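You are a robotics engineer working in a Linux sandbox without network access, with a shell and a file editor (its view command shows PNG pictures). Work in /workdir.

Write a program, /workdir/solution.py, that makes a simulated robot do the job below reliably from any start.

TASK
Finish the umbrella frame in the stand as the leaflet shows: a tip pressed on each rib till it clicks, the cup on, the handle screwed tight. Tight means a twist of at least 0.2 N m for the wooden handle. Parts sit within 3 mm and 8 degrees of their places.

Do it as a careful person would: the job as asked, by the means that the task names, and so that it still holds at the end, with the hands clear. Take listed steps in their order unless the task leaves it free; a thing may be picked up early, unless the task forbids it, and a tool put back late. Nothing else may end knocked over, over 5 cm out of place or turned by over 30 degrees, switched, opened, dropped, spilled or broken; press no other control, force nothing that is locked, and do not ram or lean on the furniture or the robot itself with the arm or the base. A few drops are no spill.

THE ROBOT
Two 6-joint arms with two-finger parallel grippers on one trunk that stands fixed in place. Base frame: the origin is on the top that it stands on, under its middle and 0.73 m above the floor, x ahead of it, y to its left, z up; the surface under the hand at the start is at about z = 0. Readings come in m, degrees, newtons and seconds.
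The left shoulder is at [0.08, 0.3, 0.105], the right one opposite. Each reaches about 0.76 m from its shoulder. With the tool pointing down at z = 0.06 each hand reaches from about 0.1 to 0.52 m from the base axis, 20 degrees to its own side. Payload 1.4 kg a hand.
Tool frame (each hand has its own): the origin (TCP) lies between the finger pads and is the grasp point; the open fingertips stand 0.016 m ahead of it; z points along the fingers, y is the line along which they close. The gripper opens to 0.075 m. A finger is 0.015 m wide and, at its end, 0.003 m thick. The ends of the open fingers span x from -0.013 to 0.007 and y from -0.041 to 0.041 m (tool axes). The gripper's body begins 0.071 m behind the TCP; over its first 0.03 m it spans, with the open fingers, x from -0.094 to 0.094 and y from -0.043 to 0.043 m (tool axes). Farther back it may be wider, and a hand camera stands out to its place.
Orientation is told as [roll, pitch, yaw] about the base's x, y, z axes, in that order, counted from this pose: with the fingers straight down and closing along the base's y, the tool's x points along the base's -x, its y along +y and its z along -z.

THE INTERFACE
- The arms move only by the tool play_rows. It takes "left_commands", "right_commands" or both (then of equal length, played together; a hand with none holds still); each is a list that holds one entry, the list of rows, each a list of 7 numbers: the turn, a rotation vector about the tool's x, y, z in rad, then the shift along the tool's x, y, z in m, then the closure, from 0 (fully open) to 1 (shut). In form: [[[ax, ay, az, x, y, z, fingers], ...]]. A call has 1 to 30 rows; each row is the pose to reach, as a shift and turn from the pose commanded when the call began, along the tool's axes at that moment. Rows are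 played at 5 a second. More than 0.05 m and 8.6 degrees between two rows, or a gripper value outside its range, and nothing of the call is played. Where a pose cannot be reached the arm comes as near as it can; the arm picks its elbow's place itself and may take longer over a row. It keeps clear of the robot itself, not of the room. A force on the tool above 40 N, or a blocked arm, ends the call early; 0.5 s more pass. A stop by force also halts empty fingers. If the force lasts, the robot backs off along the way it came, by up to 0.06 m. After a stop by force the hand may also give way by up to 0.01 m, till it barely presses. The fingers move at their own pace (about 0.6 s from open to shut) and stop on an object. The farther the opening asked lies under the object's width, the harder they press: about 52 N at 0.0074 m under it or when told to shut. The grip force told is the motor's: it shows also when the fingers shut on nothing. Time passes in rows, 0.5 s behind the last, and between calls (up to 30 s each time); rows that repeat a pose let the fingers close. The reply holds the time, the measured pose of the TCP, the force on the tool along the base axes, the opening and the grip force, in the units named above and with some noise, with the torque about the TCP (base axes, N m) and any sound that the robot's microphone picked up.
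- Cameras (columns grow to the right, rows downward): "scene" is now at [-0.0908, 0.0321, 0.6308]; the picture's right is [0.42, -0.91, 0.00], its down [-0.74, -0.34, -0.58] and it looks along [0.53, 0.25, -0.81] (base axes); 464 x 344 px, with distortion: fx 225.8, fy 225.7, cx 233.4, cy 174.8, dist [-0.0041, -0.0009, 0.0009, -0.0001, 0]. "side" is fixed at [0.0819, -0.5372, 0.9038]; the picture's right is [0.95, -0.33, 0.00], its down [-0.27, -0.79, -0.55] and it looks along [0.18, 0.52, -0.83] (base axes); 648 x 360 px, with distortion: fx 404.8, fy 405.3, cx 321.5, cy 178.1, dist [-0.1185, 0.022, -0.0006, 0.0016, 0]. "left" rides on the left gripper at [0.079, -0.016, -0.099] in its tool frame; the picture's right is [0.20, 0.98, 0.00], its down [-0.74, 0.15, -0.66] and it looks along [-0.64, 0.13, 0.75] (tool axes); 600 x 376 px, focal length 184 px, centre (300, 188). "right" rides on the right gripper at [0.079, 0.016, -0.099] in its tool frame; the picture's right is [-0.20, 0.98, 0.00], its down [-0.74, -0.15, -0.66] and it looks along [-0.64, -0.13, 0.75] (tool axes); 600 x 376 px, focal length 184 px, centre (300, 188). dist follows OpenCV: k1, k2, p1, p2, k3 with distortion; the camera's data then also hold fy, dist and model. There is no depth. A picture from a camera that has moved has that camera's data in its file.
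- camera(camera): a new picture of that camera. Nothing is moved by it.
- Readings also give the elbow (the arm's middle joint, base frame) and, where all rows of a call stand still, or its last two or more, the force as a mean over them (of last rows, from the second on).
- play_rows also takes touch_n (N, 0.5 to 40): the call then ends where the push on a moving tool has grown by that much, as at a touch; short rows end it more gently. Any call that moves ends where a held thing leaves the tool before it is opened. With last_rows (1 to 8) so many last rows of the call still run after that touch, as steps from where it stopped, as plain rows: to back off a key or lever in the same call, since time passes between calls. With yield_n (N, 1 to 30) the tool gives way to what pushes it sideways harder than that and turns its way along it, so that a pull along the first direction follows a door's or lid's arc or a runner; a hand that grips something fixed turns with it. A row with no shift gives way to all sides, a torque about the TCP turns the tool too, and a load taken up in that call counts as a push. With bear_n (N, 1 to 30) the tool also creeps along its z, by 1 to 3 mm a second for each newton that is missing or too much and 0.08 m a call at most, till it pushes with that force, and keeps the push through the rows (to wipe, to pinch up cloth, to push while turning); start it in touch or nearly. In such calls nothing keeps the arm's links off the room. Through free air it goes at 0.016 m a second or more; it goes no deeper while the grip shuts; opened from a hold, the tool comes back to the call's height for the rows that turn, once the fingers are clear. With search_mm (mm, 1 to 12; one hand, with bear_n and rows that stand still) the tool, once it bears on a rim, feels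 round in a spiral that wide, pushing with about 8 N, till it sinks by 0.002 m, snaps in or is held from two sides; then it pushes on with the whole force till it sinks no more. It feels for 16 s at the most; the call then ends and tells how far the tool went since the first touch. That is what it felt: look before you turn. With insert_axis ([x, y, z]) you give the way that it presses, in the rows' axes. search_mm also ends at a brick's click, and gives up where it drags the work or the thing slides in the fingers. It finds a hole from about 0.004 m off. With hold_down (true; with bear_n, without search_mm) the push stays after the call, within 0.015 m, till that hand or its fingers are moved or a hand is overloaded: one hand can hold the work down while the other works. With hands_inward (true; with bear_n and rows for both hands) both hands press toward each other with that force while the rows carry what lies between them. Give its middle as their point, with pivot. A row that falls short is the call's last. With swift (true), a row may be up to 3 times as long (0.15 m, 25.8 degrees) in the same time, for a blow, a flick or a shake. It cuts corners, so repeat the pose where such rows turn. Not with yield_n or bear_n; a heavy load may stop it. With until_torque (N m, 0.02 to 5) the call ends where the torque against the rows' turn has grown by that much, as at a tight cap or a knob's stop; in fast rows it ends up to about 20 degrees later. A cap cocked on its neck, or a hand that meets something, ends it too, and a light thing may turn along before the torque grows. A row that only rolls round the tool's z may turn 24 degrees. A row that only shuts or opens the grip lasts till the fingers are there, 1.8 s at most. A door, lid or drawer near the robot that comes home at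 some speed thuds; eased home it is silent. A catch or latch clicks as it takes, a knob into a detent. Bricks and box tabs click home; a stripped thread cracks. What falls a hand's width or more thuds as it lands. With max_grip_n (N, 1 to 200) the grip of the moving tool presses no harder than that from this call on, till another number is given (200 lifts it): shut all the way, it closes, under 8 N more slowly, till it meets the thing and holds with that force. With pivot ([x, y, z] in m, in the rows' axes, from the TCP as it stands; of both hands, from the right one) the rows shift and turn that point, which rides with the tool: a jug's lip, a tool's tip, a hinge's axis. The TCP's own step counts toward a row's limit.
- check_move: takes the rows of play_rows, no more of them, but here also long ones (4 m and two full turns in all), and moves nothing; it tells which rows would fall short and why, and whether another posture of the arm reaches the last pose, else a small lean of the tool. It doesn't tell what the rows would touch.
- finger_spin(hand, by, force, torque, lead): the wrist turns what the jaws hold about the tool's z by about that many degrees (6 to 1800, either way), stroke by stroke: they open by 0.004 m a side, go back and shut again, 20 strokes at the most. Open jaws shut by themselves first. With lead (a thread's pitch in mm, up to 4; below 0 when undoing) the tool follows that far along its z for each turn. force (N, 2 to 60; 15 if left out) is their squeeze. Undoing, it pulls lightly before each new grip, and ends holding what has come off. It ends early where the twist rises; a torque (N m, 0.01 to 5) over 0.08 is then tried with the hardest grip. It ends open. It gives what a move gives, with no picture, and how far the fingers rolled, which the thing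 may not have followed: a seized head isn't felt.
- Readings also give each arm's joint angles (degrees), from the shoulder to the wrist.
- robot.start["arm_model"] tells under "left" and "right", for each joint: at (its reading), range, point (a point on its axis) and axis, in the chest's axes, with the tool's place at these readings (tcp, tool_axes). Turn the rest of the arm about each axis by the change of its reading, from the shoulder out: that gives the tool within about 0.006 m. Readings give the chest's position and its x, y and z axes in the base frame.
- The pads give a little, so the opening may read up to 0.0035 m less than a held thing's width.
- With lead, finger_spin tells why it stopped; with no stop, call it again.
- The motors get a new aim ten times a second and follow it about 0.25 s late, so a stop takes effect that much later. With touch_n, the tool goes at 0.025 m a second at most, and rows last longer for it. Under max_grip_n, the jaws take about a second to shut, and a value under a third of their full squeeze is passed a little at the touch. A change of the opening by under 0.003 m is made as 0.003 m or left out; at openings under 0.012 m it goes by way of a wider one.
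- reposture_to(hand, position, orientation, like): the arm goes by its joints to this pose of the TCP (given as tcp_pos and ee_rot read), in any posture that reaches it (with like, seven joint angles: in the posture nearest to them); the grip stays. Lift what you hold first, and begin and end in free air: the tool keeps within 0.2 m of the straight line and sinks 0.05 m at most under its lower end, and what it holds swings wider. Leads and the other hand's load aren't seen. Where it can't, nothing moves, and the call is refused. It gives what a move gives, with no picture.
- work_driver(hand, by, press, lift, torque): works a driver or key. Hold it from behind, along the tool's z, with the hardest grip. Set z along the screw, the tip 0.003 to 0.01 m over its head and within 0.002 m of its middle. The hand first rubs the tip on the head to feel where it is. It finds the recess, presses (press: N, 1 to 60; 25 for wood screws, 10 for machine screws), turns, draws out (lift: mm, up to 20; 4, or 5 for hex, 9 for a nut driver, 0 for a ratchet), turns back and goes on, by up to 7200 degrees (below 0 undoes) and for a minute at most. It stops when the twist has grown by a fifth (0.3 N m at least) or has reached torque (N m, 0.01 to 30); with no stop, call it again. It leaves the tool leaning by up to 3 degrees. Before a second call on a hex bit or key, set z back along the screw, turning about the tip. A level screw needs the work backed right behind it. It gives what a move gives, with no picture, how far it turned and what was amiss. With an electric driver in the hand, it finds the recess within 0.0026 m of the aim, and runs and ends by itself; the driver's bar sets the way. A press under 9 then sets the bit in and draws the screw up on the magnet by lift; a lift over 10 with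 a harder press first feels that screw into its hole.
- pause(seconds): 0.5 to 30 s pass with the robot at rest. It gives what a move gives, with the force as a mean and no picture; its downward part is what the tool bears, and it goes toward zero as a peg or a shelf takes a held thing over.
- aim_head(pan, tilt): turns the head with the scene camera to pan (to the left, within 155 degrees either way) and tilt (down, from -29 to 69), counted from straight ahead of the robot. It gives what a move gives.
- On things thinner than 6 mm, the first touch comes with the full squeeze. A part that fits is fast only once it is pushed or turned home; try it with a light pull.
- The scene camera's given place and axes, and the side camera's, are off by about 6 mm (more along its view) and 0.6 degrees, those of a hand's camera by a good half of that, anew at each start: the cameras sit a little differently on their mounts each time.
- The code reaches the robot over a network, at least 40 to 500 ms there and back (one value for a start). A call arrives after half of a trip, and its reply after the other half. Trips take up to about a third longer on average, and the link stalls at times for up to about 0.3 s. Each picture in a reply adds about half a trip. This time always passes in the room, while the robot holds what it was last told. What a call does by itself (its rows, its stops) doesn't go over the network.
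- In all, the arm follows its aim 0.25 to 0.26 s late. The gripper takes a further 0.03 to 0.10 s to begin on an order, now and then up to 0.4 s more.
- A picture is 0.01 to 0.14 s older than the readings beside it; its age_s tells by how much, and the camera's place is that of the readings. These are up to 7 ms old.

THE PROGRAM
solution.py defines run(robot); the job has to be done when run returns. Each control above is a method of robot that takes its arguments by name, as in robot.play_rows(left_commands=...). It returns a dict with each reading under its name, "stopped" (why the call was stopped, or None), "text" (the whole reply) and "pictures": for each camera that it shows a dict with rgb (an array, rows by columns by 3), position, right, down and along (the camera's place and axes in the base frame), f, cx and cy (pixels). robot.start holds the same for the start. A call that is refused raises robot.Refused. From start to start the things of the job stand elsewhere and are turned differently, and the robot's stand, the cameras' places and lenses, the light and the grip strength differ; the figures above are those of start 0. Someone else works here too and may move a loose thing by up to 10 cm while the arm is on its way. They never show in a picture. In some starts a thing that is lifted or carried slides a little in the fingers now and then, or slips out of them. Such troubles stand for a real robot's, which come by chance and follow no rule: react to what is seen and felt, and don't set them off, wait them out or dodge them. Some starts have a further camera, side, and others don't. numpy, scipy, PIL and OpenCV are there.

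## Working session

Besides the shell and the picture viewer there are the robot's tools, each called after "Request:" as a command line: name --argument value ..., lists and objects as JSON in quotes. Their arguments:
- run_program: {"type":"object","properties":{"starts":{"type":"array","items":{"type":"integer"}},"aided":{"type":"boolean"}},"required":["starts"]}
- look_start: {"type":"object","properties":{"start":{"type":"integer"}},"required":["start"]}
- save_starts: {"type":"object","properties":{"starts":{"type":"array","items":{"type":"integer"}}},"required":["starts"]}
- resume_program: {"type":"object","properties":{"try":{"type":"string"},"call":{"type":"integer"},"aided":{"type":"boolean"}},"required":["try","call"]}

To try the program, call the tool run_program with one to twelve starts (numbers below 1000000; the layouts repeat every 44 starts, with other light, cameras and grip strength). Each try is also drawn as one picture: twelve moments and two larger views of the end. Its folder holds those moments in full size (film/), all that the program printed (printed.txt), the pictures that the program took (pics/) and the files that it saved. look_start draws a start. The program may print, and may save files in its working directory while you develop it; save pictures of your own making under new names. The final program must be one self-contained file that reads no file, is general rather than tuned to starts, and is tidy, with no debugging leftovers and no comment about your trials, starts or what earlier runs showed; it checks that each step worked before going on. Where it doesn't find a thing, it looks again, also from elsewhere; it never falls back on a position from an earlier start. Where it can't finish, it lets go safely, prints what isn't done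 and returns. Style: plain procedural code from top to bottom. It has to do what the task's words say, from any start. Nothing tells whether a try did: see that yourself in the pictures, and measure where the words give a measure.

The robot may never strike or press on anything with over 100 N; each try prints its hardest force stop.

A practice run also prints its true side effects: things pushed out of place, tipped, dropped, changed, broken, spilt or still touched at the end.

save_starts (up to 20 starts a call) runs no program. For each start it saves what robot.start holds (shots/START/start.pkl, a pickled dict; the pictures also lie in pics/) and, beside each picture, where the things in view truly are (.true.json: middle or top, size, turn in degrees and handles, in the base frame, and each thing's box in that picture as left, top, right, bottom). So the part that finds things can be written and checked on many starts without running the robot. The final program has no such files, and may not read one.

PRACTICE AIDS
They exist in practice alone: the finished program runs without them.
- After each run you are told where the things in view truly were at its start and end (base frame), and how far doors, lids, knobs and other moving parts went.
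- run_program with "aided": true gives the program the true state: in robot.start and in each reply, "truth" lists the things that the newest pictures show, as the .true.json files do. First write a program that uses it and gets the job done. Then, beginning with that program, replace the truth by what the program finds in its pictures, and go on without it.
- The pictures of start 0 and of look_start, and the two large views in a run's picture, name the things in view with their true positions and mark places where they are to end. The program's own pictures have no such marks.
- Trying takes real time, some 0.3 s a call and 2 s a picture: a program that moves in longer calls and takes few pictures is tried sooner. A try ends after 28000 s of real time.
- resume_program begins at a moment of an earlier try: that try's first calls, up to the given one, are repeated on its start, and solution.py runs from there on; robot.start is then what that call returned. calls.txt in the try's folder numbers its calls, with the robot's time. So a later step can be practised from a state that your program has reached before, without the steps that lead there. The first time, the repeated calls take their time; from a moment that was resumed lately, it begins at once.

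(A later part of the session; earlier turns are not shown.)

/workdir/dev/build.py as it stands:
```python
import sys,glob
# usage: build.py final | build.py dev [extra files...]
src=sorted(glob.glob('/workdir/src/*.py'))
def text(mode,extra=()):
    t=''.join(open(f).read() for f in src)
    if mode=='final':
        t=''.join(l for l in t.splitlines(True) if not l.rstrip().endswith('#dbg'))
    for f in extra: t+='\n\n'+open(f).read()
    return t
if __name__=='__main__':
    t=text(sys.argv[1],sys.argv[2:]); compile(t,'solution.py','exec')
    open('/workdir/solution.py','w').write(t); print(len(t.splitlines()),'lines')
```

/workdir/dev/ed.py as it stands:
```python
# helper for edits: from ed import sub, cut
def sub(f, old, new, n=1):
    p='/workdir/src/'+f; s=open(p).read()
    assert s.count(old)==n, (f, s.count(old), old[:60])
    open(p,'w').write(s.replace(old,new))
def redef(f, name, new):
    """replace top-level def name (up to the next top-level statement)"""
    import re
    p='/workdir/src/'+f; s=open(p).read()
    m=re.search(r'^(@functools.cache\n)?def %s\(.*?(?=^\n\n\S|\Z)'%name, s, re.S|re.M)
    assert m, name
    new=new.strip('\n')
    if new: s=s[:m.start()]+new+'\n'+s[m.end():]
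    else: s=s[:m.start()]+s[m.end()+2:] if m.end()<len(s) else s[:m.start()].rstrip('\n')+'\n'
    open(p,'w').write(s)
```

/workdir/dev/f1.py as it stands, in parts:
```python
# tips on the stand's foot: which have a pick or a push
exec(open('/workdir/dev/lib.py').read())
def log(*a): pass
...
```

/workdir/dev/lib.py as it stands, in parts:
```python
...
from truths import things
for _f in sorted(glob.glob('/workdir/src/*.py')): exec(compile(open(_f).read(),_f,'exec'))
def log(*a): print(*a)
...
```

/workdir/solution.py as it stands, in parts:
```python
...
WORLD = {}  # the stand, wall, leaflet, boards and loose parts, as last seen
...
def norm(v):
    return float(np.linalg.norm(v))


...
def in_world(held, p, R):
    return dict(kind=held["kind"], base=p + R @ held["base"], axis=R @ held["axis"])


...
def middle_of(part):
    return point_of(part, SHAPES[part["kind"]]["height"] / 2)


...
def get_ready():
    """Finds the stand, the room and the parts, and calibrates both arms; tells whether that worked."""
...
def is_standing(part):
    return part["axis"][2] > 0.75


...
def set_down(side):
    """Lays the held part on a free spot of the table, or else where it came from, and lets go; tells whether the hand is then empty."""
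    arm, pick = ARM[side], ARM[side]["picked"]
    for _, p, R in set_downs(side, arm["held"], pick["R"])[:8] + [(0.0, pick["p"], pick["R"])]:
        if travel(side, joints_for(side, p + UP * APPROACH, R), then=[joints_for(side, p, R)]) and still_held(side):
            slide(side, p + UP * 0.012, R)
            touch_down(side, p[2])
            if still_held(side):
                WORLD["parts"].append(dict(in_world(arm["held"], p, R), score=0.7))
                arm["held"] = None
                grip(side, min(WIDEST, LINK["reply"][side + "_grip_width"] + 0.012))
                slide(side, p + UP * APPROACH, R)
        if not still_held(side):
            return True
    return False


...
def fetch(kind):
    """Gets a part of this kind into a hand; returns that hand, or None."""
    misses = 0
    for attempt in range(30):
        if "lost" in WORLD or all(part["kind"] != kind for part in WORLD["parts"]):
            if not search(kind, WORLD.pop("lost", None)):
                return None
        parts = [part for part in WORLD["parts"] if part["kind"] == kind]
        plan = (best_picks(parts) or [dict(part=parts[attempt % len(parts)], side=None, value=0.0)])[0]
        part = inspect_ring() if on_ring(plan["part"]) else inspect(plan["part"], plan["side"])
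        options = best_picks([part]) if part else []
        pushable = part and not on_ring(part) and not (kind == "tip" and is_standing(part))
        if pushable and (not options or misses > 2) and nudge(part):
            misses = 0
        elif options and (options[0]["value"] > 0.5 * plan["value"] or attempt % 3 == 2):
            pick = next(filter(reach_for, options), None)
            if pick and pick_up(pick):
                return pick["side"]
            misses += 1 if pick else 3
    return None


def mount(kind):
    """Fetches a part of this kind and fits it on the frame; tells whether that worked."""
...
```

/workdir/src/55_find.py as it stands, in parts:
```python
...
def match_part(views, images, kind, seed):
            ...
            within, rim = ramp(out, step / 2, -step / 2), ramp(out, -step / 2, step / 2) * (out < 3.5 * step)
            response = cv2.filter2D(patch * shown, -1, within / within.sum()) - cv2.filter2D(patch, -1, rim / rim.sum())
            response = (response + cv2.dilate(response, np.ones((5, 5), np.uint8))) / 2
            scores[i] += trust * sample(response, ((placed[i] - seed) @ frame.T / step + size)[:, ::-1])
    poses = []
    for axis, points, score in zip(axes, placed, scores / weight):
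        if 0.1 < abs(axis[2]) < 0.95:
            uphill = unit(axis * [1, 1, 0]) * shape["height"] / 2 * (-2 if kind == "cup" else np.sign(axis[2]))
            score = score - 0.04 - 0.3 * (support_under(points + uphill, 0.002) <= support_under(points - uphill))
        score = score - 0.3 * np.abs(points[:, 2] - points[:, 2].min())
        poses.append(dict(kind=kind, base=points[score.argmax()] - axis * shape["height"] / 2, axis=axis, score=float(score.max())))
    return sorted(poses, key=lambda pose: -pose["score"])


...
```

```bash
cd /workdir; python3 - <<'E'
import sys; sys.path.insert(0,'/workdir/dev')
from ed import sub
sub('55_find.py','score = score - 0.04 - 0.3 *','score = score - (0.08 if kind == "tip" else 0.04) - 0.3 *')
E
cat > dev/y10.py <<'E'
def assemble():
    get_ready(); mount("tip")
E
cat > dev/mk10.sh <<'E'
cd /workdir; python3 dev/build.py dev dev/y10.py; python3 - <<'P'
s=open('/workdir/solution.py').read()
old='        parts = [part for part in WORLD["parts"] if part["kind"] == kind]\n'
assert s.count(old)==1
s=s.replace(old,old+'        parts = [min(parts, key=lambda p: norm(middle_of(p) - WORLD.get("focus", WORLD["stand"] + (0.085, 0, 0))) + is_standing(p))]; WORLD["focus"] = middle_of(parts[0])\n')
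s=s.replace('                WORLD["parts"].append(dict(in_world(arm["held"], p, R), score=0.7))\n','                WORLD["parts"].append(dict(in_world(arm["held"], p, R), score=0.7)); WORLD["focus"] = p\n')
open('/workdir/solution.py','w').write(s)
P
E
sed 's#/workdir/dev/lib.py#/workdir/dev/lib_old.py#' dev/f1.py > dev/f1_old.py; sed 's#/workdir/src/#/workdir/dev/bak/057/#' dev/lib.py > dev/lib_old.py; (python3 dev/f1_old.py 1 20 > dev/f1_old.out 2>&1 &); python3 dev/f1.py 1 20 > dev/f1.out; paste <(cut -c1-95 dev/f1_old.out) <(sed 's/.*pushes/| new/' dev/f1.out) | sed 's/np.float64//g'; sh dev/mk10.sh
```

```text
0 [0.34 0.02] r 51 a 7 picks 0  pushes 1 ('right', (-1.49), array([-3.5, 19.7,  0. ])	| new 4 ('right', (-1.59), array([34.9,  2.4,  0. ]), 70) 1 9
1 [ 0.29 -0.03] r 46 a 118 picks 0  pushes 10 ('left', (1.02), array([-30.,  52.,   0	| new 8 ('right', (0.43), array([-40.4,  44.4,   0. ]), 45) 1 11
2 [ 0.34 -0.03] r 24 a 91 picks 0  pushes 7 ('left', (0.4), array([-35.,   0.,   0.])	| new 7 ('left', (0.2), array([-35. ,   0.8,   0. ]), 68) 1 8
3 [ 0.39 -0.03] r 32 a -35 picks 0  pushes 1 ('right', (-0.53), array([10. , 17.3,  0	| new 2 ('right', (-0.66), array([10.5, 17. ,  0. ]), 63) 1 7
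4 [ 0.34 -0.08] r 65 a 166 picks 1 0.25 pushes 20 ('right', (1.26), array([-56.4,  20	| new 20 ('left', (2.3), array([-6.2, 59.7,  0. ]), 53) 1 30
5 [ 0.29 -0.03] r 39 a -122 picks 0  pushes 9 ('right', (0.32), array([-26.8,  22.5, 	| new 10 ('left', (0.36), array([34.9,  2.5,  0. ]), 50) 1 15
6 [ 0.34 -0.03] r 31 a 44 picks 0  pushes 4 ('left', (0.1), array([ 26.8, -22.5,   0.	| new 9 ('left', (-0.24), array([  3.3, -19.7,   0. ]), 54) 1 11
7 [0.34 0.02] r 64 a -166 picks 2 0.05 pushes 20 ('right', (1.53), array([-10.4, -59.	| new 20 ('left', (2.44), array([-10.7,  59. ,   0. ]), 50) 1 16
8 [ 0.39 -0.03] r 27 a 51 picks 0  pushes 3 ('left', (-0.21), array([-35.,   0.,   0.	| new 4 ('left', (-0.38), array([ 32.2, -13.7,   0. ]), 56) 1 7
9 [0.29 0.02] r 39 a 122 picks 1 0.21 pushes 9 ('left', (0.86), array([10.4, 59.1,  0	| new 20 ('left', (1.19), array([-20. ,  -1.2,   0. ]), 49) 1 16
10 [ 0.39 -0.03] r 58 a -127 picks 1 0.09 pushes 20 ('right', (1.16), array([-46. , -	| new 20 ('right', (2.05), array([-54.3, -25.4,   0. ]), 55) 1 27
11 [0.24 0.02] r 59 a -111 picks 0  pushes 20 ('right', (0.94), array([ 30., -52.,   	| new 20 ('right', (1.93), array([-56.8, -19.4,   0. ]), 48) 1 34
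12 [ 0.34 -0.08] r 28 a 128 picks 0  pushes 7 ('left', (0.57), array([17.5, 30.3,  0.	| new 7 ('right', (-0.02), array([15.3, 12.9,  0. ]), 48) 1 10
13 [0.39 0.12] r 48 a -81 picks 0  pushes 14 ('right', (0.57), array([ 46. , -38.6,  	| new 20 ('right', (0.03), array([20. ,  0.9,  0. ]), 64) 1 12
14 [0.39 0.02] r 36 a 50 picks 0  pushes 4 ('left', (0.49), array([-60.,   0.,   0.])	| new 11 ('left', (-0.03), array([ 20. , -28.7,   0. ]), 60) 1 14
15 [0.39 0.12] r 33 a -6 picks 0  pushes 0  0 7	| new 1 ('left', (-1.45), array([ 12.1, -16. ,   0. ]), 68) 0 6
16 [ 0.39 -0.03] r 53 a -171 picks 0  pushes 17 ('right', (1.35), array([-56.4, -20.5	| new 17 ('left', (2.03), array([-50.6, -32.2,   0. ]), 59) 1 14
17 [0.34 0.12] r 61 a 139 picks 1 0.16 pushes 20 ('right', (1.07), array([10.4, 59.1,	| new 20 ('left', (1.64), array([ 2.4, 60. ,  0. ]), 44) 1 28
18 [ 0.29 -0.08] r 59 a -104 picks 0  pushes 14 ('right', (0.92), array([-46. , -38.6	| new 20 ('right', (1.14), array([-35. ,   0.5,   0. ]), 48) 1 33
19 [ 0.29 -0.13] r 61 a -121 picks 1 0.15 pushes 18 ('right', (0.57), array([-56.4, -	| new 20 ('right', (1.22), array([-58. ,  15.5,   0. ]), 44) 1 30
[0.3  0.95] 0.95	[0.3 1. ] 1.0
2381 lines
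```

Request:
run_program --starts '[40,84,128,172,216,260]' --aided true

```text
start 40: the program ran to its end; ended at 383 s after 190 calls; force stops 0; side effects: none; picture: runs/059_start40/film.png
truly, at the start (base frame, m): silver tip cup middle [0.281, -0.217, 0.008], turned 83.0 degrees; red rib tip middle [0.55, 0.032, 0.005], turned -64.0 degrees; red rib tip middle [0.362, 0.25, 0.026], turned -90.0 degrees; red rib tip middle [0.362, 0.19, 0.026], turned -90.0 degrees; red rib tip middle [0.412, 0.25, 0.026], turned -90.0 degrees; red rib tip middle [0.412, 0.19, 0.026], turned -90.0 degrees; red rib tip middle [0.231, 0.014, 0.005], turned -9.0 degrees; red rib tip middle [0.47, 0.005, 0.005], turned -80.0 degrees; wooden handle middle [0.495, -0.133, 0.015], turned -12.0 degrees; tip board middle [0.387, 0.22, 0.01], turned -90.0 degrees; handle board middle [0.387, -0.17, 0.012], turned -90.0 degrees; tipping leaflet middle [0.622, -0.222, 0.133], turned -90.0 degrees; frame stand middle [0.387, 0.02, 0.105], turned -90.0 degrees
truly, at the end (base frame, m): silver tip cup middle [0.281, -0.217, 0.008], turned 83.0 degrees; red rib tip middle [0.246, 0.083, 0.005], turned 1.0 degrees; red rib tip middle [0.447, 0.02, 0.186], turned 156.0 degrees; wooden handle middle [0.495, -0.133, 0.015], turned -12.0 degrees
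Not done: 7 of the tips; the cup; the handle; screwing the handle tight.

start 84: the program ran to its end; ended at 312 s after 164 calls; force stops 0; side effects: none; picture: runs/059_start84/film.png
truly, at the start (base frame, m): silver tip cup middle [0.281, -0.217, 0.008], turned 83.0 degrees; red rib tip middle [0.217, 0.255, 0.005], turned 57.0 degrees; red rib tip middle [0.55, 0.032, 0.005], turned -64.0 degrees; red rib tip middle [0.362, 0.25, 0.026], turned -90.0 degrees; red rib tip middle [0.362, 0.19, 0.026], turned -90.0 degrees; red rib tip middle [0.412, 0.25, 0.026], turned -90.0 degrees; red rib tip middle [0.412, 0.19, 0.026], turned -90.0 degrees; red rib tip middle [0.47, 0.005, 0.005], turned -80.0 degrees; wooden handle middle [0.495, -0.133, 0.015], turned -12.0 degrees; tip board middle [0.387, 0.22, 0.01], turned -90.0 degrees; handle board middle [0.387, -0.17, 0.012], turned -90.0 degrees; tipping leaflet middle [0.622, -0.222, 0.133], turned -90.0 degrees; frame stand middle [0.387, 0.02, 0.105], turned -90.0 degrees
truly, at the end (base frame, m): silver tip cup middle [0.281, -0.217, 0.008], turned 83.0 degrees; red rib tip middle [0.217, 0.255, 0.005], turned 57.0 degrees; red rib tip middle [0.231, 0.014, 0.005], turned -9.0 degrees; red rib tip middle [0.429, -0.023, 0.186], turned 7.0 degrees; wooden handle middle [0.495, -0.133, 0.015], turned -12.0 degrees
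Not done: 7 of the tips; the cup; the handle; screwing the handle tight.

start 128: the program ran to its end; ended at 628 s after 284 calls; force stops 0; side effects: none; picture: runs/059_start128/film.png
truly, at the start (base frame, m): silver tip cup middle [0.281, -0.217, 0.008], turned 83.0 degrees; red rib tip middle [0.217, 0.255, 0.005], turned 57.0 degrees; red rib tip middle [0.55, 0.032, 0.005], turned -64.0 degrees; red rib tip middle [0.362, 0.25, 0.026], turned -90.0 degrees; red rib tip middle [0.362, 0.19, 0.026], turned -90.0 degrees; red rib tip middle [0.412, 0.25, 0.026], turned -90.0 degrees; red rib tip middle [0.412, 0.19, 0.026], turned -90.0 degrees; red rib tip middle [0.231, 0.014, 0.005], turned -9.0 degrees; red rib tip middle [0.47, 0.005, 0.005], turned -80.0 degrees; wooden handle middle [0.495, -0.133, 0.015], turned -12.0 degrees; tip board middle [0.387, 0.22, 0.01], turned -90.0 degrees; handle board middle [0.387, -0.17, 0.012], turned -90.0 degrees; tipping leaflet middle [0.622, -0.222, 0.133], turned -90.0 degrees; frame stand middle [0.387, 0.02, 0.105], turned -90.0 degrees
truly, at the end (base frame, m): silver tip cup middle [0.281, -0.217, 0.008], turned 83.0 degrees; red rib tip middle [0.217, 0.255, 0.005], turned 57.0 degrees; red rib tip middle [0.362, 0.25, 0.026], turned -90.0 degrees; red rib tip middle [0.362, 0.19, 0.026], turned -90.0 degrees; red rib tip middle [0.412, 0.25, 0.026], turned -90.0 degrees; red rib tip middle [0.412, 0.19, 0.026], turned -90.0 degrees; red rib tip middle [0.231, 0.014, 0.005], turned -9.0 degrees; red rib tip middle [0.385, 0.083, 0.186], turned -103.0 degrees; wooden handle middle [0.495, -0.133, 0.015], turned -12.0 degrees
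Not done: 7 of the tips; the cup; the handle; screwing the handle tight.

start 172: the program ran to its end; ended at 751 s after 365 calls; force stops 1, the hardest at 40 N; side effects: none; picture: runs/059_start172/film.png
truly, at the start (base frame, m): silver tip cup middle [0.281, -0.217, 0.008], turned 83.0 degrees; red rib tip middle [0.55, 0.032, 0.005], turned -64.0 degrees; red rib tip middle [0.362, 0.25, 0.026], turned -90.0 degrees; red rib tip middle [0.362, 0.19, 0.026], turned -90.0 degrees; red rib tip middle [0.412, 0.25, 0.026], turned -90.0 degrees; red rib tip middle [0.412, 0.19, 0.026], turned -90.0 degrees; red rib tip middle [0.231, 0.014, 0.005], turned -9.0 degrees; red rib tip middle [0.47, 0.005, 0.005], turned -80.0 degrees; wooden handle middle [0.495, -0.133, 0.015], turned -12.0 degrees; tip board middle [0.387, 0.22, 0.01], turned -90.0 degrees; handle board middle [0.387, -0.17, 0.012], turned -90.0 degrees; tipping leaflet middle [0.622, -0.222, 0.133], turned -90.0 degrees; frame stand middle [0.387, 0.02, 0.105], turned -90.0 degrees
truly, at the end (base frame, m): silver tip cup middle [0.281, -0.217, 0.008], turned 83.0 degrees; red rib tip middle [0.55, 0.032, 0.005], turned -64.0 degrees; red rib tip middle [0.362, 0.25, 0.026], turned -90.0 degrees; red rib tip middle [0.362, 0.19, 0.026], turned -90.0 degrees; red rib tip middle [0.412, 0.25, 0.026], turned -90.0 degrees; red rib tip middle [0.412, 0.19, 0.026], turned -90.0 degrees; red rib tip middle [0.231, 0.014, 0.005], turned -9.0 degrees; red rib tip middle [0.427, -0.023, 0.186], turned 74.0 degrees; wooden handle middle [0.49, -0.123, 0.015], turned -36.0 degrees
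Not done: 7 of the tips; the cup; the handle; screwing the handle tight.

start 216: the program ran to its end; ended at 367 s after 190 calls; force stops 0; side effects: none; picture: runs/059_start216/film.png
truly, at the start (base frame, m): silver tip cup middle [0.281, -0.217, 0.008], turned 83.0 degrees; red rib tip middle [0.217, 0.255, 0.005], turned 57.0 degrees; red rib tip middle [0.55, 0.032, 0.005], turned -64.0 degrees; red rib tip middle [0.362, 0.25, 0.026], turned -90.0 degrees; red rib tip middle [0.362, 0.19, 0.026], turned -90.0 degrees; red rib tip middle [0.412, 0.25, 0.026], turned -90.0 degrees; red rib tip middle [0.412, 0.19, 0.026], turned -90.0 degrees; red rib tip middle [0.231, 0.014, 0.005], turned -9.0 degrees; red rib tip middle [0.47, 0.005, 0.005], turned -80.0 degrees; wooden handle middle [0.495, -0.133, 0.015], turned -12.0 degrees; tip board middle [0.387, 0.22, 0.01], turned -90.0 degrees; handle board middle [0.387, -0.17, 0.012], turned -90.0 degrees; tipping leaflet middle [0.622, -0.222, 0.133], turned -90.0 degrees; frame stand middle [0.387, 0.02, 0.105], turned -90.0 degrees
truly, at the end (base frame, m): silver tip cup middle [0.281, -0.217, 0.008], turned 83.0 degrees; red rib tip middle [0.217, 0.255, 0.005], turned 57.0 degrees; red rib tip middle [0.55, 0.032, 0.005], turned -64.0 degrees; red rib tip middle [0.231, 0.014, 0.005], turned -9.0 degrees; red rib tip middle [0.43, -0.022, 0.186], turned -66.0 degrees; wooden handle middle [0.495, -0.133, 0.015], turned -12.0 degrees
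Not done: 7 of the tips; the cup; the handle; screwing the handle tight.

start 260: the program ran to its end; ended at 355 s after 175 calls; force stops 0; side effects: none; picture: runs/059_start260/film.png
truly, at the start (base frame, m): silver tip cup middle [0.281, -0.217, 0.008], turned 83.0 degrees; red rib tip middle [0.217, 0.255, 0.005], turned 57.0 degrees; red rib tip middle [0.55, 0.032, 0.005], turned -64.0 degrees; red rib tip middle [0.362, 0.25, 0.026], turned -90.0 degrees; red rib tip middle [0.362, 0.19, 0.026], turned -90.0 degrees; red rib tip middle [0.412, 0.25, 0.026], turned -90.0 degrees; red rib tip middle [0.412, 0.19, 0.026], turned -90.0 degrees; red rib tip middle [0.231, 0.014, 0.005], turned -9.0 degrees; red rib tip middle [0.47, 0.005, 0.005], turned -80.0 degrees; wooden handle middle [0.495, -0.133, 0.015], turned -12.0 degrees; tip board middle [0.387, 0.22, 0.01], turned -90.0 degrees; handle board middle [0.387, -0.17, 0.012], turned -90.0 degrees; tipping leaflet middle [0.622, -0.222, 0.133], turned -90.0 degrees; frame stand middle [0.387, 0.02, 0.105], turned -90.0 degrees
truly, at the end (base frame, m): silver tip cup middle [0.281, -0.217, 0.008], turned 83.0 degrees; red rib tip middle [0.217, 0.255, 0.005], turned 57.0 degrees; red rib tip middle [0.55, 0.032, 0.005], turned -64.0 degrees; red rib tip middle [0.362, 0.25, 0.026], turned -90.0 degrees; red rib tip middle [0.362, 0.19, 0.026], turned -90.0 degrees; red rib tip middle [0.412, 0.25, 0.026], turned -90.0 degrees; red rib tip middle [0.412, 0.19, 0.026], turned -90.0 degrees; red rib tip middle [0.231, 0.014, 0.005], turned -9.0 degrees; red rib tip middle [0.327, 0.02, 0.186], turned -138.0 degrees; wooden handle middle [0.495, -0.133, 0.015], turned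 -12.0 degrees
Not done: 7 of the tips; the cup; the handle; screwing the handle tight.
```

```bash
cd /workdir; cp dev/bak/solution_057.py solution.py; cd dev; for s in 40 84 128 172 216 260; do echo "#### $s"; P="PICK|=== MOUNTED|LOST|SEARCH|SET DOWN|NO WAY|NUDGE|Error|REFUSED|STOP|STAND|between" W=150 ./sm2 059 $s | cut -c1-150 | head -n 32; done
```

```text
#### 40
[54] NUDGE tip [468. 3. 5.] yaw 13 s0.53 f0.43 err [-4.6 -1.5 0.1] 86 right -0.82 [ 0.4 20. 0. ] [0. 0. 1.]
[81] NUDGE tip [472. 16. 5.] yaw 23 s0.69 f0.45 err [-3.5 -1.2 0. ] 85 left 0.86 [ 9.2 -59.3 0. ] [0. 0. 1.]
[106] PICK tip [479. -26. 5.] yaw 0 s0.70 f0.55 err [-1.3 0.2 0.2] 86 right m0.16 d0.00 skew 90 lean -15 open 36.6 back True
[119] between: miss [-1.2 0.6 -0.3]
[122] SET DOWN right [191.4 33.7 17.4]
[140] PICK tip [194. 34. 5.] yaw -117 s0.74 f0.46 err [-1.1 -2.2 0.2] 85 left m1.10 d1.10 skew 0 lean 82 open 31.6 back True
[150] between: miss [-1.3 -1.5 -0.1]
[173] STOP stopped in row 6 (left hand): the arm was blocked; the commanded pose is now the measured one []
[178] STOP stopped in row 24 (left hand): the arm was blocked; the commanded pose is now the measured one []
[184] === MOUNTED tip 0
#### 84
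[56] NUDGE tip [469. 3. 5.] yaw 14 s0.72 f0.30 err [-4.8 -1.2 0.1] 86 left -0.85 [-10. -17.3 0. ] [0. 0. 1.]
[86] NUDGE tip [470. -6. 5.] yaw 10 s0.75 f0.39 err [-5. 0.1 0. ] 85 right -0.5 [ -4.7 -59.8 0. ] [0. 0. 1.]
[116] PICK tip [457. -74. 5.] yaw -36 s0.97 f0.35 err [-3.8 1.1 0. ] 85 right m0.12 d0.12 skew 13 lean 87 open 17.9 back False
[128] between: miss [ 0.1 -2. -0.9]
[152] STOP stopped in row 7 (right hand): the arm was blocked; the commanded pose is now the measured one []
[158] === MOUNTED tip 7
#### 128
[56] NUDGE tip [469. 3. 5.] yaw 16 s0.66 f0.30 err [-5. -1.3 0. ] 86 right -0.76 [ 9.7 17.5 0. ] [0. 0. 1.]
[85] NUDGE tip [470. 8. 5.] yaw 8 s0.67 f0.31 err [-4.9 -0.2 0.1] 85 left 0.07 [ 2.8 -19.8 0. ] [0. 0. 1.]
[115] NUDGE tip [469. 0. 19.] yaw -14 s0.75 f0.29 err [-4.6 3.8 13.9] 85 left -0.05 [ -4.9 -19.4 0. ] [0.1428 0.6179 0.7732]
[143] NUDGE tip [464. -17. 5.] yaw -30 s0.78 f0.30 err [-2.8 1.6 0.1] 86 right 0.4 [30.4 51.7 0. ] [0. 0. 1.]
[168] PICK tip [487. 27. 5.] yaw -14 s0.74 f0.39 err [-2.6 -0.7 0.1] 85 left m0.30 d0.00 skew 90 lean -25 open 34.6 back True
[180] between: miss [-0.4 0.7 -0.2]
[183] SET DOWN left [252.1 377.7 17. ]
[197] PICK tip [250. 375. 5.] yaw 8 s0.75 f0.34 err [-4.1 1. 0. ] 85 left m1.10 d1.10 skew 0 lean 82 open 31.6 back True
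[207] between: miss [0.5 0.2 0. ]
[231] STOP stopped in row 8 (left hand): the arm was blocked; the commanded pose is now the measured one []
[234] STAND 2.0 [ 0.3 0.6 -0. ]
[238] STOP stopped in row 27 (left hand): the arm was blocked; the commanded pose is now the measured one []
[241] STAND 3.0 [ 1.3 1.9 -0. ]
[280] === MOUNTED tip 2
#### 172
[56] NUDGE tip [471. 4. 5.] yaw 16 s0.72 f0.38 err [-2.7 -0.1 0.1] 86 right -0.81 [-0.4 20. 0. ] [0. 0. 1.]
[81] NUDGE tip [466. 20. 5.] yaw 60 s0.64 f0.37 err [-3.9 -0.3 0.1] 85 left 0.24 [ -4.9 -19.4 0. ] [0. 0. 1.]
[108] PICK tip [463. 12. 17.] yaw 63 tilt 109 s0.62 f0.27 err [-4. 2.9 12.3] 85 right m0.03 d0.00 skew 13 lean 149 open 36.4 back False
[119] between: miss [-8.5 2.2 -9.8]
[129] between: miss [ -7.2 1.6 -12.6]
[139] between: miss [-6.4 6.7 -9.6]
[161] NUDGE tip [463. 11. 5.] yaw 65 s0.69 f0.34 err [-4.3 1.3 0. ] 85 right -2.11 [ -3.1 -19.8 0. ] [0. 0. 1.]
[164] STOP stopped in row 15 (right hand): the force on the tool passed its limit at 40 N (the readings are from after the stop); the commanded pose i
[181] PICK tip [463. 11. 14.] yaw 63 s0.66 f0.30 err [-4. 2. 8.9] 85 right m0.01 d0.00 skew 13 lean 124 open 32.5 back False
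[194] between: miss [-8.5 -0.1 -0.8]
[202] between: miss [-5.2 2.1 -2.6]
[210] between: miss [-5.3 2. -2.8]
[234] NUDGE tip [467. 6. 5.] yaw 113 s0.60 f0.36 err [-5.6 2.1 0.1] 85 left -0.52 [ -2.3 -19.9 0. ] [0. 0. 1.]
[264] NUDGE tip [465. -8. 5.] yaw 129 s0.77 f0.40 err [-6.8 0.1 0.1] 85 right -0.54 [ 1.8 19.9 0. ] [0. 0. 1.]
[293] PICK tip [470. 2. 14.] yaw 121 s0.69 f0.32 err [-5.8 1.5 8.9] 85 right m0.07 d0.00 skew -27 lean -101 open 19.7 back False
[301] between: miss [-0.9 -0.7 -2.2]
[304] SET DOWN right [ 222.3 -111.3 12.7]
[319] PICK tip [ 228. -120. 5.] yaw -60 s0.76 f0.48 err [-5.1 1.2 0.1] 85 right m1.10 d1.10 skew 0 lean 82 open 31.6 back True
[330] between: miss [-0.8 -1.4 -0.1]
[353] STOP stopped in row 7 (right hand): the arm was blocked; the commanded pose is now the measured one []
[359] === MOUNTED tip 7
#### 216
[54] NUDGE tip [470. 4. 5.] yaw 13 s0.53 f0.36 err [-4.5 -1.1 0. ] 86 right -0.83 [ 0.4 20. 0. ] [0. 0. 1.]
[84] NUDGE tip [473. 19. 5.] yaw 23 s0.69 f0.33 err [-4.1 1. 0. ] 85 left -0.85 [ -2.2 -19.9 0. ] [0. 0. 1.]
[114] PICK tip [480. -12. 5.] yaw 5 s0.70 f0.45 err [-3.1 -1.4 0.2] 86 right m0.10 d0.00 skew 90 lean -15 open 34.6 back True
[125] between: miss [-0.7 -0.1 -0.2]
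[128] SET DOWN right [219.4 71.5 17.5]
[149] PICK tip [200. 78. 5.] yaw -20 s0.56 f0.33 err [-1.9 3.6 0.2] 85 right m1.03 d1.03 skew 0 lean 92 open 31.6 back True
[159] between: miss [-2.4 -1.6 0.2]
[186] === MOUNTED tip 7
#### 260
[56] NUDGE tip [469. 5. 5.] yaw 14 s0.64 f0.40 err [-4.7 0.7 0.1] 86 right -0.91 [ 5.4 19.3 0. ] [0. 0. 1.]
[83] NUDGE tip [471. 14. 5.] yaw 21 s0.71 f0.38 err [-4.4 -0.5 -0. ] 85 left 0.01 [ 7. -59.6 0. ] [0. 0. 1.]
[112] NUDGE tip [471. -43. 5.] yaw -22 s0.74 f0.40 err [-3.2 0.6 0. ] 85 right 1.99 [-22.6 -55.6 0. ] [0. 0. 1.]
[129] PICK tip [443. -82. 5.] yaw -50 s0.78 f0.40 err [-3.6 1.2 0. ] 86 right m0.31 d0.22 skew -13 lean -52 open 34.5 back True
[140] between: miss [-0.7 0.9 0.1]
[170] === MOUNTED tip 4
```

```bash
cd /workdir; ls src dev/bak; wc -l src/*; cat dev/build.py
```

```text
dev/bak:
033
034
036
039
048
052
053
057
solution_057.py
src_0804

src:
00_head.py
10_kin.py
20_shapes.py
30_move.py
40_see.py
45_look.py
50_begin.py
55_find.py
58_survey.py
60_plan.py
65_pick.py
70_fit.py
80_screw.py
90_run.py
    62 src/00_head.py
   171 src/10_kin.py
   210 src/20_shapes.py
   250 src/30_move.py
   284 src/40_see.py
    92 src/45_look.py
    69 src/50_begin.py
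   244 src/55_find.py
   164 src/58_survey.py
   265 src/60_plan.py
   160 src/65_pick.py
   246 src/70_fit.py
    79 src/80_screw.py
    81 src/90_run.py
  2377 total
import sys,glob
# usage: build.py final | build.py dev [extra files...]
src=sorted(glob.glob('/workdir/src/*.py'))
def text(mode,extra=()):
    t=''.join(open(f).read() for f in src)
    if mode=='final':
        t=''.join(l for l in t.splitlines(True) if not l.rstrip().endswith('#dbg'))
    for f in extra: t+='\n\n'+open(f).read()
    return t
if __name__=='__main__':
    t=text(sys.argv[1],sys.argv[2:]); compile(t,'solution.py','exec')
    open('/workdir/solution.py','w').write(t); print(len(t.splitlines()),'lines')
```

```bash
cd /workdir; cat src/90_run*; cat src/60_plan*
```

```text
# ---------------------------------------------------------------- the job

def fetch(kind):
    """Gets a part of this kind into a hand; returns that hand, or None."""
    misses = 0
    for attempt in range(30):
        if "lost" in WORLD or all(part["kind"] != kind for part in WORLD["parts"]):
            if not search(kind, WORLD.pop("lost", None)):
                return None
        parts = [part for part in WORLD["parts"] if part["kind"] == kind]
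        plan = (best_picks(parts) or [dict(part=parts[attempt % len(parts)], side=None, value=0.0)])[0]
        log("PLAN", show(plan["part"]), plan["side"], "value %.2f" % plan["value"])  #dbg
        part = inspect_ring() if on_ring(plan["part"]) else inspect(plan["part"], plan["side"])
        options = best_picks([part]) if part else []
        pushable = part and not on_ring(part) and not (kind == "tip" and is_standing(part))
        if pushable and (not options or misses > 2) and nudge(part):
            misses = 0
        elif options and (options[0]["value"] > 0.5 * plan["value"] or attempt % 3 == 2):
            pick = next(filter(reach_for, options), None)
            if pick and pick_up(pick):
                return pick["side"]
            misses += 1 if pick else 3
        if part and norm((middle_of(part) - WORLD["stand"])[:2]) < FOOT_R + 0.035:
            check_stand()
    return None


def mount(kind):
    """Fetches a part of this kind and fits it on the frame; tells whether that worked."""
    for _ in range(6):
        side = fetch(kind)
        if side is None:
            return False
        for _ in range(2):
            place = still_held(side) and not ARM[side]["picked"]["rough"] and hover(side)
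            if place and watch(OTHER[side], place[0]) and fit(side, *place):
                log("=== MOUNTED", kind, place[0])  #dbg
                return True
        if still_held(side) and not set_down(side):
            return False
    return False


def let_go():
    """Lays down whatever is still in a hand and takes both arms out of the way."""
    for side in SIGN:
        if still_held(side):
            set_down(side)
    for side in (*SIGN, *SIGN):
        if "leaflet" in WORLD:
            park(side)


def assemble():
    """Does the leaflet's steps in their order, as far as they work."""
    steps = ["tip"] * COUNT["tip"] + ["cup", "handle"]
    WORLD["tight"] = get_ready() and all(map(mount, steps)) and screw_tight()


def left_undone():
    missing = ["%d of the tips" % (COUNT["tip"] - len(WORLD["tipped"]))] if len(WORLD["tipped"]) < COUNT["tip"] else []
    missing += ["pressing the tip on rib %d till it clicks" % rib for rib in WORLD["proud"]]
    missing += ["the " + kind for kind in ("cup", "handle") if kind not in WORLD["on stud"]]
    return missing + ([] if WORLD["tight"] else ["screwing the handle tight"])


def run(robot):
    begin(robot)
    try:
        assemble()
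    except Exception as trouble:
        print("The work had to stop:", repr(trouble))
        import traceback; log(traceback.format_exc()); print("CRASH")  #dbg
    try:
        let_go()
    except robot.Refused as refusal:
        print("The arms could not be taken out of the way:", refusal)
    print("Not done: %s." % "; ".join(left_undone()) if left_undone() else "The frame is finished.")
    dump()  #dbg


# ---------------------------------------------------------------- choosing grasps and poses

PAD_POINT, JAW = np.array([-0.001, 0.0, 0.006]), np.array([0.0, 1.0, 0.0])
APPROACH, HOVER = 0.04, 0.016
# Turn of the jaws from square across a part, and the share of its grip's height at which they take it.
# The usual hold comes first; the last ones take it by its ends or by its shank, which serves only to lay it elsewhere.
HOLDS = [(skew, 1.0) for skew in (0, -13, 13, -27, 27, -40, 40, -54, 54, 66, 78, 90, 102, 114)] + [(skew, 0.3) for skew in (0, -27, 27)]
# Shift of the part on the pads, spare opening, clearance of the fingers and merit: from a roomy grasp to a tight one.
GRASPS = ((0.0, 0.02, 0.004, 1.0), (0.0, 0.012, 0.003, 0.8), (0.0, 0.008, 0.0015, 0.5), (0.003, 0.006, 0.0008, 0.25),
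          (0.0, 0.0045, 0.0002, 0.12), (0.0045, 0.006, -0.0005, 0.05))


def comfort(side, q, opening, room, held=None, fingers=True):
    """How far a pose is from obstacles and from the joints' ends: 1 at best, under 0 where it can't be taken."""
    free = (slack(q) - 3 * DEG) / (15 * DEG)
    return free if free < 0 else min(1.0, free, (clearance(side, q, opening, room, held, fingers) - 0.003) / 0.012)


def is_standing(part):
    return part["axis"][2] > 0.75


def grasp_axes(part, skew):
    """Tool axes for taking a part, each with how much it is to be preferred; skew turns the jaws from square across it."""
    axis = part["axis"]
    if abs(axis[2]) > 0.75:
        tilt = turn_onto(UP, axis * np.sign(axis[2]))
        return [(tilt @ rz(yaw * DEG) @ rx(skew * DEG) @ tool_axes(0, lean * DEG), 1 - abs(lean - 28) / 150)
                for yaw in range(0, 360, 15) for lean in (-30, -15, 0, 18, 28, 40) if abs(skew) < 20]
    tilt = turn_onto(heading(yaw_of(axis)), axis) if abs(skew) > 60 else np.eye(3)
    return [(tilt @ rz(yaw_of(axis) + flip + skew * DEG) @ rx(roll * DEG) @ tool_axes(0, lean * DEG), 1 - abs(lean + 5) / 150 - abs(roll) / 50)
            for flip in (0, math.pi) for lean in range(-35, 46, 10) for roll in ((0, -12, 12, -24, 24) if abs(skew) < 20 else (0,))]


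def grasp_with(part, share, R, room):
    """The pose with these axes that has the part between the pads and the fingers clear of what is under and around it."""
    by_ends = abs(part["axis"] @ R[:, 1]) > 0.9
    for pad, spare, margin, merit in GRASPS:
        p = (middle_of(part) if by_ends else point_of(part, share * SHAPES[part["kind"]]["grip"][0])) - R @ (PAD_POINT + [pad, 0, 0])
        x, y, z, r = part_balls(in_tool(part, p, R)).T
        between = (x - r < 0.007) & (x + r > -0.015) & (z - r < 0.016)
        low, high = (y - r)[between].min(), (y + r)[between].max()
        p, opening = p + R[:, 1] * (low + high) / 2, min(high - low + spare, WIDEST)
        balls = np.vstack([fingers_at(p, R, opening), fingers_at(p, R, high - low - 0.002)])
        under = RING_TOP + 0.002 if on_ring(part) else support_under(balls[:, :3], balls[:, 3] + margin)
        lift = (under + balls[:, 3] - balls[:, 2]).max()
        x, _, z = PAD_POINT + [pad, 0, 0] - R[2] * max(lift, 0)
        balls[:, 2] += max(lift, 0)
        if z < 0.0135 and z - 0.0175 < x < 0.0045 and min(gap(balls, room), apart(balls, BODY)) > margin:
            return dict(p=p + UP * max(lift, 0), R=R, opening=opening, touches=lift > -0.001 and not on_ring(part), merit=merit)
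    return None


def picks(part, holds=HOLDS[:1]):
    """The ways in which the arms can pick a part up."""
    around, room, found = obstacles(part, floor=False), obstacles(part), []
    for skew, share, R, liking in [(*hold, *axes) for hold in holds for axes in grasp_axes(part, hold[0])]:
        sides = [side for side in SIGN if slack(joints_for(side, grip_point(part), R)) > 0 and (share == 1 or not is_standing(part))]
        grasp = sides and grasp_with(part, share, R, around)
        for side in sides if grasp else ():
            low = comfort(side, joints_for(side, grasp["p"], R), grasp["opening"], room, fingers=False)
            for back in (UP, unit(UP * 0.3 - R[:, 2])) if low > 0 else ():
                high = comfort(side, joints_for(side, grasp["p"] + back * APPROACH, R), grasp["opening"], room)
                if high > 0 and gap(fingers_at(grasp["p"] + back * 0.015, R, grasp["opening"]), around) > 0:
                    failures = sum(old["side"] == side and norm(old["p"] - grasp["p"]) < 0.015 and norm(rotvec(old["R"].T @ R)) < 17 * DEG
                                   for old in WORLD["failed"])
                    merit = liking * (1 - abs(math.sin(2 * skew * DEG)) * 0.6) * (0.1 + min(low, high, grasp["merit"])) * 0.3 ** failures
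                    found.append(dict(grasp, part=part, side=side, back=back, skew=skew, rough=share < 1 or abs(skew) > 45, merit=merit))
                    break
    return found


def lean_of(held):
    """How far the tool leans when it holds this part upright."""
    return math.atan2(-held["axis"][0], -held["axis"][2])


def usual_hold(kind, lean):
    """A part in the tool's frame, held so that it is upright when the tool leans by this much."""
    axis = tool_axes(0, lean)[2]
    return dict(kind=kind, axis=axis, base=PAD_POINT + [0, 0, 0.003] - axis * SHAPES[kind]["grip"][0])


def over(held, target, yaw, height):
    """The tool pose that holds a part upright on a target's axis, its lower end at this height."""
    R = tool_axes(yaw, lean_of(held))
    R = turn_onto(R @ held["axis"], UP) @ R
    return top_of(target) * [1, 1, 0] + UP * height - R @ held["base"], R


def installs(side, held, target):
    """The headings under which an arm can put what it holds onto a target, with their merits, the best first."""
    shape, room, found = SHAPES[held["kind"]], obstacles(target), []
    for yaw in np.radians(np.arange(0, 360, 12)):
        low, high = (joints_for(side, *over(held, target, yaw, z)) for z in (shape["seat"], top_of(target)[2] + APPROACH))
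        if min(slack(low), slack(high)) > 0:
            merit = min(comfort(side, q, shape["grip"][1] + 0.012, room) for q in (low, high))
            if merit > 0 and held["kind"] == "tip":
                pressed = bearing(side, low, grip_point(held), -26 * UP)
                merit = min(merit, 0.5 + slack(pressed) / (20 * DEG), 0.5 + apart(arm_balls(side, pressed, 0.0)[:HAND_BALLS + 8], BODY) / 0.04)
            if merit > 0:
                found.append((merit + 0.2 * min(slack(low), 0.6) - 0.1 * abs(low[4] - math.pi / 2) * min(merit, 1), yaw))
    return sorted(found, reverse=True)


def install_merit(side, held, target):
    """The best merit of installing a part that is held about like this."""
    step = round(lean_of(held) / (10 * DEG))
    key = (side, held["kind"], step, target, len(WORLD["tipped"]))
    if key not in WORLD["installs"]:
        WORLD["installs"][key] = max([0.0] + [merit for merit, _ in installs(side, usual_hold(held["kind"], step * 10 * DEG), target)])
    return WORLD["installs"][key]


def open_targets(kind):
    """Where a part may go next: the first four tips go on neighbouring ribs."""
    if kind != "tip":
        return ["stud"]
    done = WORLD["tipped"]
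    return [k for k in range(8) if k not in done and (not 0 < len(done) < 4 or {(k - 1) % 8, (k + 1) % 8} & done)]


def hardness(target):
    """How hard it would be to put the tips that lie on the table onto a rib; they are held from the side."""
    held = usual_hold("tip", 80 * DEG)
    ease = [install_merit("left" if part["base"][1] > -0.05 else "right", held, target) for part in WORLD["parts"]
            if part["kind"] == "tip" and not is_standing(part) and target != "stud"]
    return 1 - float(np.minimum(ease, 1).mean()) if ease else 0.0


def direct_merit(pick):
    """How good a pick is for taking its part straight to the frame; 0 where that can't be done."""
    held = in_tool(pick["part"], pick["p"], pick["R"])
    if pick["rough"] or abs(pick["skew"]) > 20:
        return 0.0
    return pick["merit"] * min(1.0, max(install_merit(pick["side"], held, target) for target in open_targets(held["kind"])))


def unlike(options, most):
    """The first so many options, leaving out those that hold the tool much as an earlier one does."""
    kept = []
    for option in options:
        if len(kept) < most and all(other["side"] != option["side"] or norm(rotvec(other["R"].T @ option["R"])) > 14 * DEG for other in kept):
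            kept.append(option)
    return kept


def best_picks(parts):
    """The best picks among these parts: first those that lead straight to the frame, and standing parts before lying ones."""
    def rank(pick):
        return -pick["value"] * (1 + 3 * is_standing(pick["part"])) * min(1.0, pick["part"]["score"] / 0.4) ** 4

    found = []
    for part in parts:
        for holds in (HOLDS[:1], HOLDS[1:]):
            options = [dict(pick, value=max(direct_merit(pick), 0.2 * pick["merit"])) for pick in picks(part, holds)]
            found += options
            if any(pick["value"] > 0.5 for pick in options):
                break
    return unlike(sorted(found, key=rank), 12)


def push_ways(part, floor, room):
    """The shifts that would take a part along what it lies on toward open ground, each with its merit.
    A lying part goes best square to its axis or along it."""
    balls, ways = np.array([(x, y, floor + r, r - 0.002) for x, y, _, r in part_balls(part)]), []
    for way, far in itertools.product(map(heading, yaw_of(part["axis"]) + np.arange(24) * math.pi / 12), (0.02, 0.035, 0.06)):
        end = middle_of(part) * [1, 1, 0] + far * way
        if min(gap(balls + np.r_[step * way, 0], room) for step in np.linspace(0.012, far, 4)) > min(gap(balls, room), 0) - 0.0015:
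            above, along = np.array([[*end[:2], 0.06, 0.0]]), abs(way @ part["axis"])
            reach = min(norm(end - arm_base(side)) for side in SIGN)
            openness = min(gap(above, room), apart(above, BODY)) / 0.06 - 0.3 * (support_under(end, 0.03) > floor)
            ways.append((openness + 10 * far - 4 * abs(reach - 0.33) - 2 * along * (1 - along) + 0.2 * RANDOM.random(), way * far))
    return ways


def ease_after(part, shift):
    """How easily a part could be picked up after a shift, from 0 to 1."""
    known, pushed = WORLD["parts"], dict(part, base=part["base"] + shift)
    pushed["base"][2] += resting(part["kind"], part["axis"], middle_of(pushed)[None])[0] - middle_of(pushed)[2]
    WORLD["parts"] = [other for other in known if other is not part]
    merit = max([0.0] + [pick["merit"] for pick in picks(pushed, HOLDS[:7])])
    WORLD["parts"] = known
    return min(1.0, 4 * merit)


def push_with(part, R, at, shift, room):
    """How shut fingers with these axes can get behind a part and take it along by a shift, or None; at puts their end on its place."""
    balls, fingers = part_balls(part), fingers_at(0 * UP, R, 0.0)
    first = next(p for p in at - np.outer(np.arange(0.008, 0.2, 0.003), unit(shift)) if apart(fingers + np.r_[p, 0], balls) > 0.004)
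    for back in (UP, unit(0.3 * UP - R[:, 2]), unit(0.5 * UP - unit(shift))):
        stops = [first + shift, first + shift / 2, first, first + back * 0.015, first + back * APPROACH]
        if apart(fingers + np.r_[stops[3], 0], balls) > 0.003 and all(gap(fingers + np.r_[p, 0], room) > 0.001 for p in stops):
            return dict(R=R, last=stops[0], first=first, back=back, stops=stops[::2])
    return None


def pushes(part):
    """Ways to push a part into the open with the shut fingers, the best first."""
    room, floor, hands, found = obstacles(part), float(support_under(part_balls(part)[:, :3]).min()), [], []
    for yaw, lean, spin in RANDOM.random((8000, 3)) * [2 * math.pi, 1.25, 2 * math.pi]:
        R = tool_axes(yaw, lean) @ rz(spin)
        lowest = min(fingers_at(0 * UP, R, 0.0), key=lambda ball: ball[2] - ball[3])
        at = middle_of(part) * [1, 1, 0] - lowest[:3] + UP * (floor + lowest[3] + 0.002)
        hands += [(side, R, at, lean) for side in SIGN if comfort(side, joints_for(side, at, R), 0.0, room, fingers=False) > -0.8]
        if len(hands) > 250:
            break
    for openness, shift in push_ways(part, floor, room):
        options = []
        for side, R, at, lean in hands:
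            push = push_with(part, R, at, shift, room)
            merit = min(comfort(side, joints_for(side, p, R), 0.0, room, fingers=False) for p in push["stops"]) if push else -1
            if merit > -0.15:
                options.append(dict(push, side=side, merit=min(0.5 * merit, 5 * merit - 1) - 0.3 * lean - 10 * norm(push["first"] - at)))
        worth = options and openness + ease_after(part, 0.8 * shift)
        found += [dict(push, merit=push["merit"] + worth) for push in options]
    return unlike(sorted(found, key=lambda push: -push["merit"]), 20)


def set_downs(side, held, picked):
    """Tool poses that lay the held part on a free spot of the table about as it was picked, with their merits, the best first."""
    axis, room, found = picked @ held["axis"], obstacles(), []
    top = axis if axis[2] > 0.75 else unit(np.cross(axis, picked[:, 1] if abs(held["axis"][1]) < 0.9 else np.cross(UP, axis)))
    level = turn_onto(top * np.sign(top[2]), UP) @ picked
    for tried in range(900):
        if tried == 600 and found:
            break
        spot = np.array([RANDOM.uniform(0.12, 0.55), RANDOM.uniform(-0.42, 0.42), 0.0])
        R = rz(RANDOM.uniform(0, 2 * math.pi)) @ (level if tried < 600 else picked)
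        if support_under(spot, 0.055) == 0 and gap(np.array([[*spot[:2], 0.06, 0.05]]), room) > 0:
            p = spot - R @ middle_of(held) + UP * resting(held["kind"], R @ held["axis"], spot[None])[0]
            merit = min(comfort(side, joints_for(side, p + UP * z, R), 0.05, room, fingers=False) for z in (0.005, APPROACH))
            if merit > 0.2:
                found.append((merit - 0.5 * norm(spot - tool(side)[0]), p, R))
    found = sorted(found, key=lambda f: -f[0])[:40]
    return sorted(((0.1 * merit + max([0.0, *map(direct_merit, picks(in_world(held, p, R)))]), p, R) for merit, p, R in found), key=lambda f: -f[0])


def watch_merit(side, q, target, points):
    """How well this arm's camera would see points of what the other hand holds, across that hand's own view."""
    view = dict(view_from(side, q, joints_now(OTHER[side])), target=target)
    eye, (p, R) = view["p"], tool(OTHER[side])
    cross = norm(np.cross(unit((points[0] - eye) * [1, 1, 0]), unit((points[0] - p - R @ ARM[OTHER[side]]["mount"][0]) * [1, 1, 0])))
    stand = visible(view, stand_sites(eye - WORLD["stand"])[::4, :3] + WORLD["stand"] + unit(eye - WORLD["stand"]) * 0.02).mean()
    return visible(view, points).mean() ** 2 * min(1.0, stand / 0.6) ** 2 * (0.3 + 0.7 * cross) * 0.16 / max(norm(points[0] - eye), 0.16)


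def watch_poses(side, target, points):
    """Joint values from which an arm can watch these points and leaves the other room to press, with their merits, the best first."""
    other, here = OTHER[side], joints_now(side)
    solids, balls = obstacles(arm=other)
    pressing = [arm_balls(other, bearing(other, joints_now(other), 0 * UP, -force * UP), 0.0)[:HAND_BALLS + 2] for force in (0, 7, 14)]
    room, found = (solids, np.vstack([balls, np.vstack(pressing) + [0, 0, -0.015, 0.008]])), []
    if ARM[side]["opening"] == WIDEST and clearance(side, here, WIDEST, room) > 0.01:
        found.append((1.2 * watch_merit(side, here, target, points), here))
    for yaw, far, dip, aside, lean in itertools.product(np.radians(np.arange(0, 360, 20)), (0.15, 0.19, 0.24), (0.2, 0.5),
                                                        (-0.6, 0, 0.6), (0.55, 0.85)):
        R = tool_axes(yaw + aside, lean)
        eye = points[0] - far * (math.cos(dip) * heading(yaw) - math.sin(dip) * UP)
        q = joints_for(side, eye - R @ ARM[side]["mount"][0], R)
        if slack(q) > 5 * DEG and clearance(side, q, WIDEST, room) > 0.014:
            found.append((watch_merit(side, q, target, points), q))
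    return sorted(found, key=lambda f: -f[0])
```

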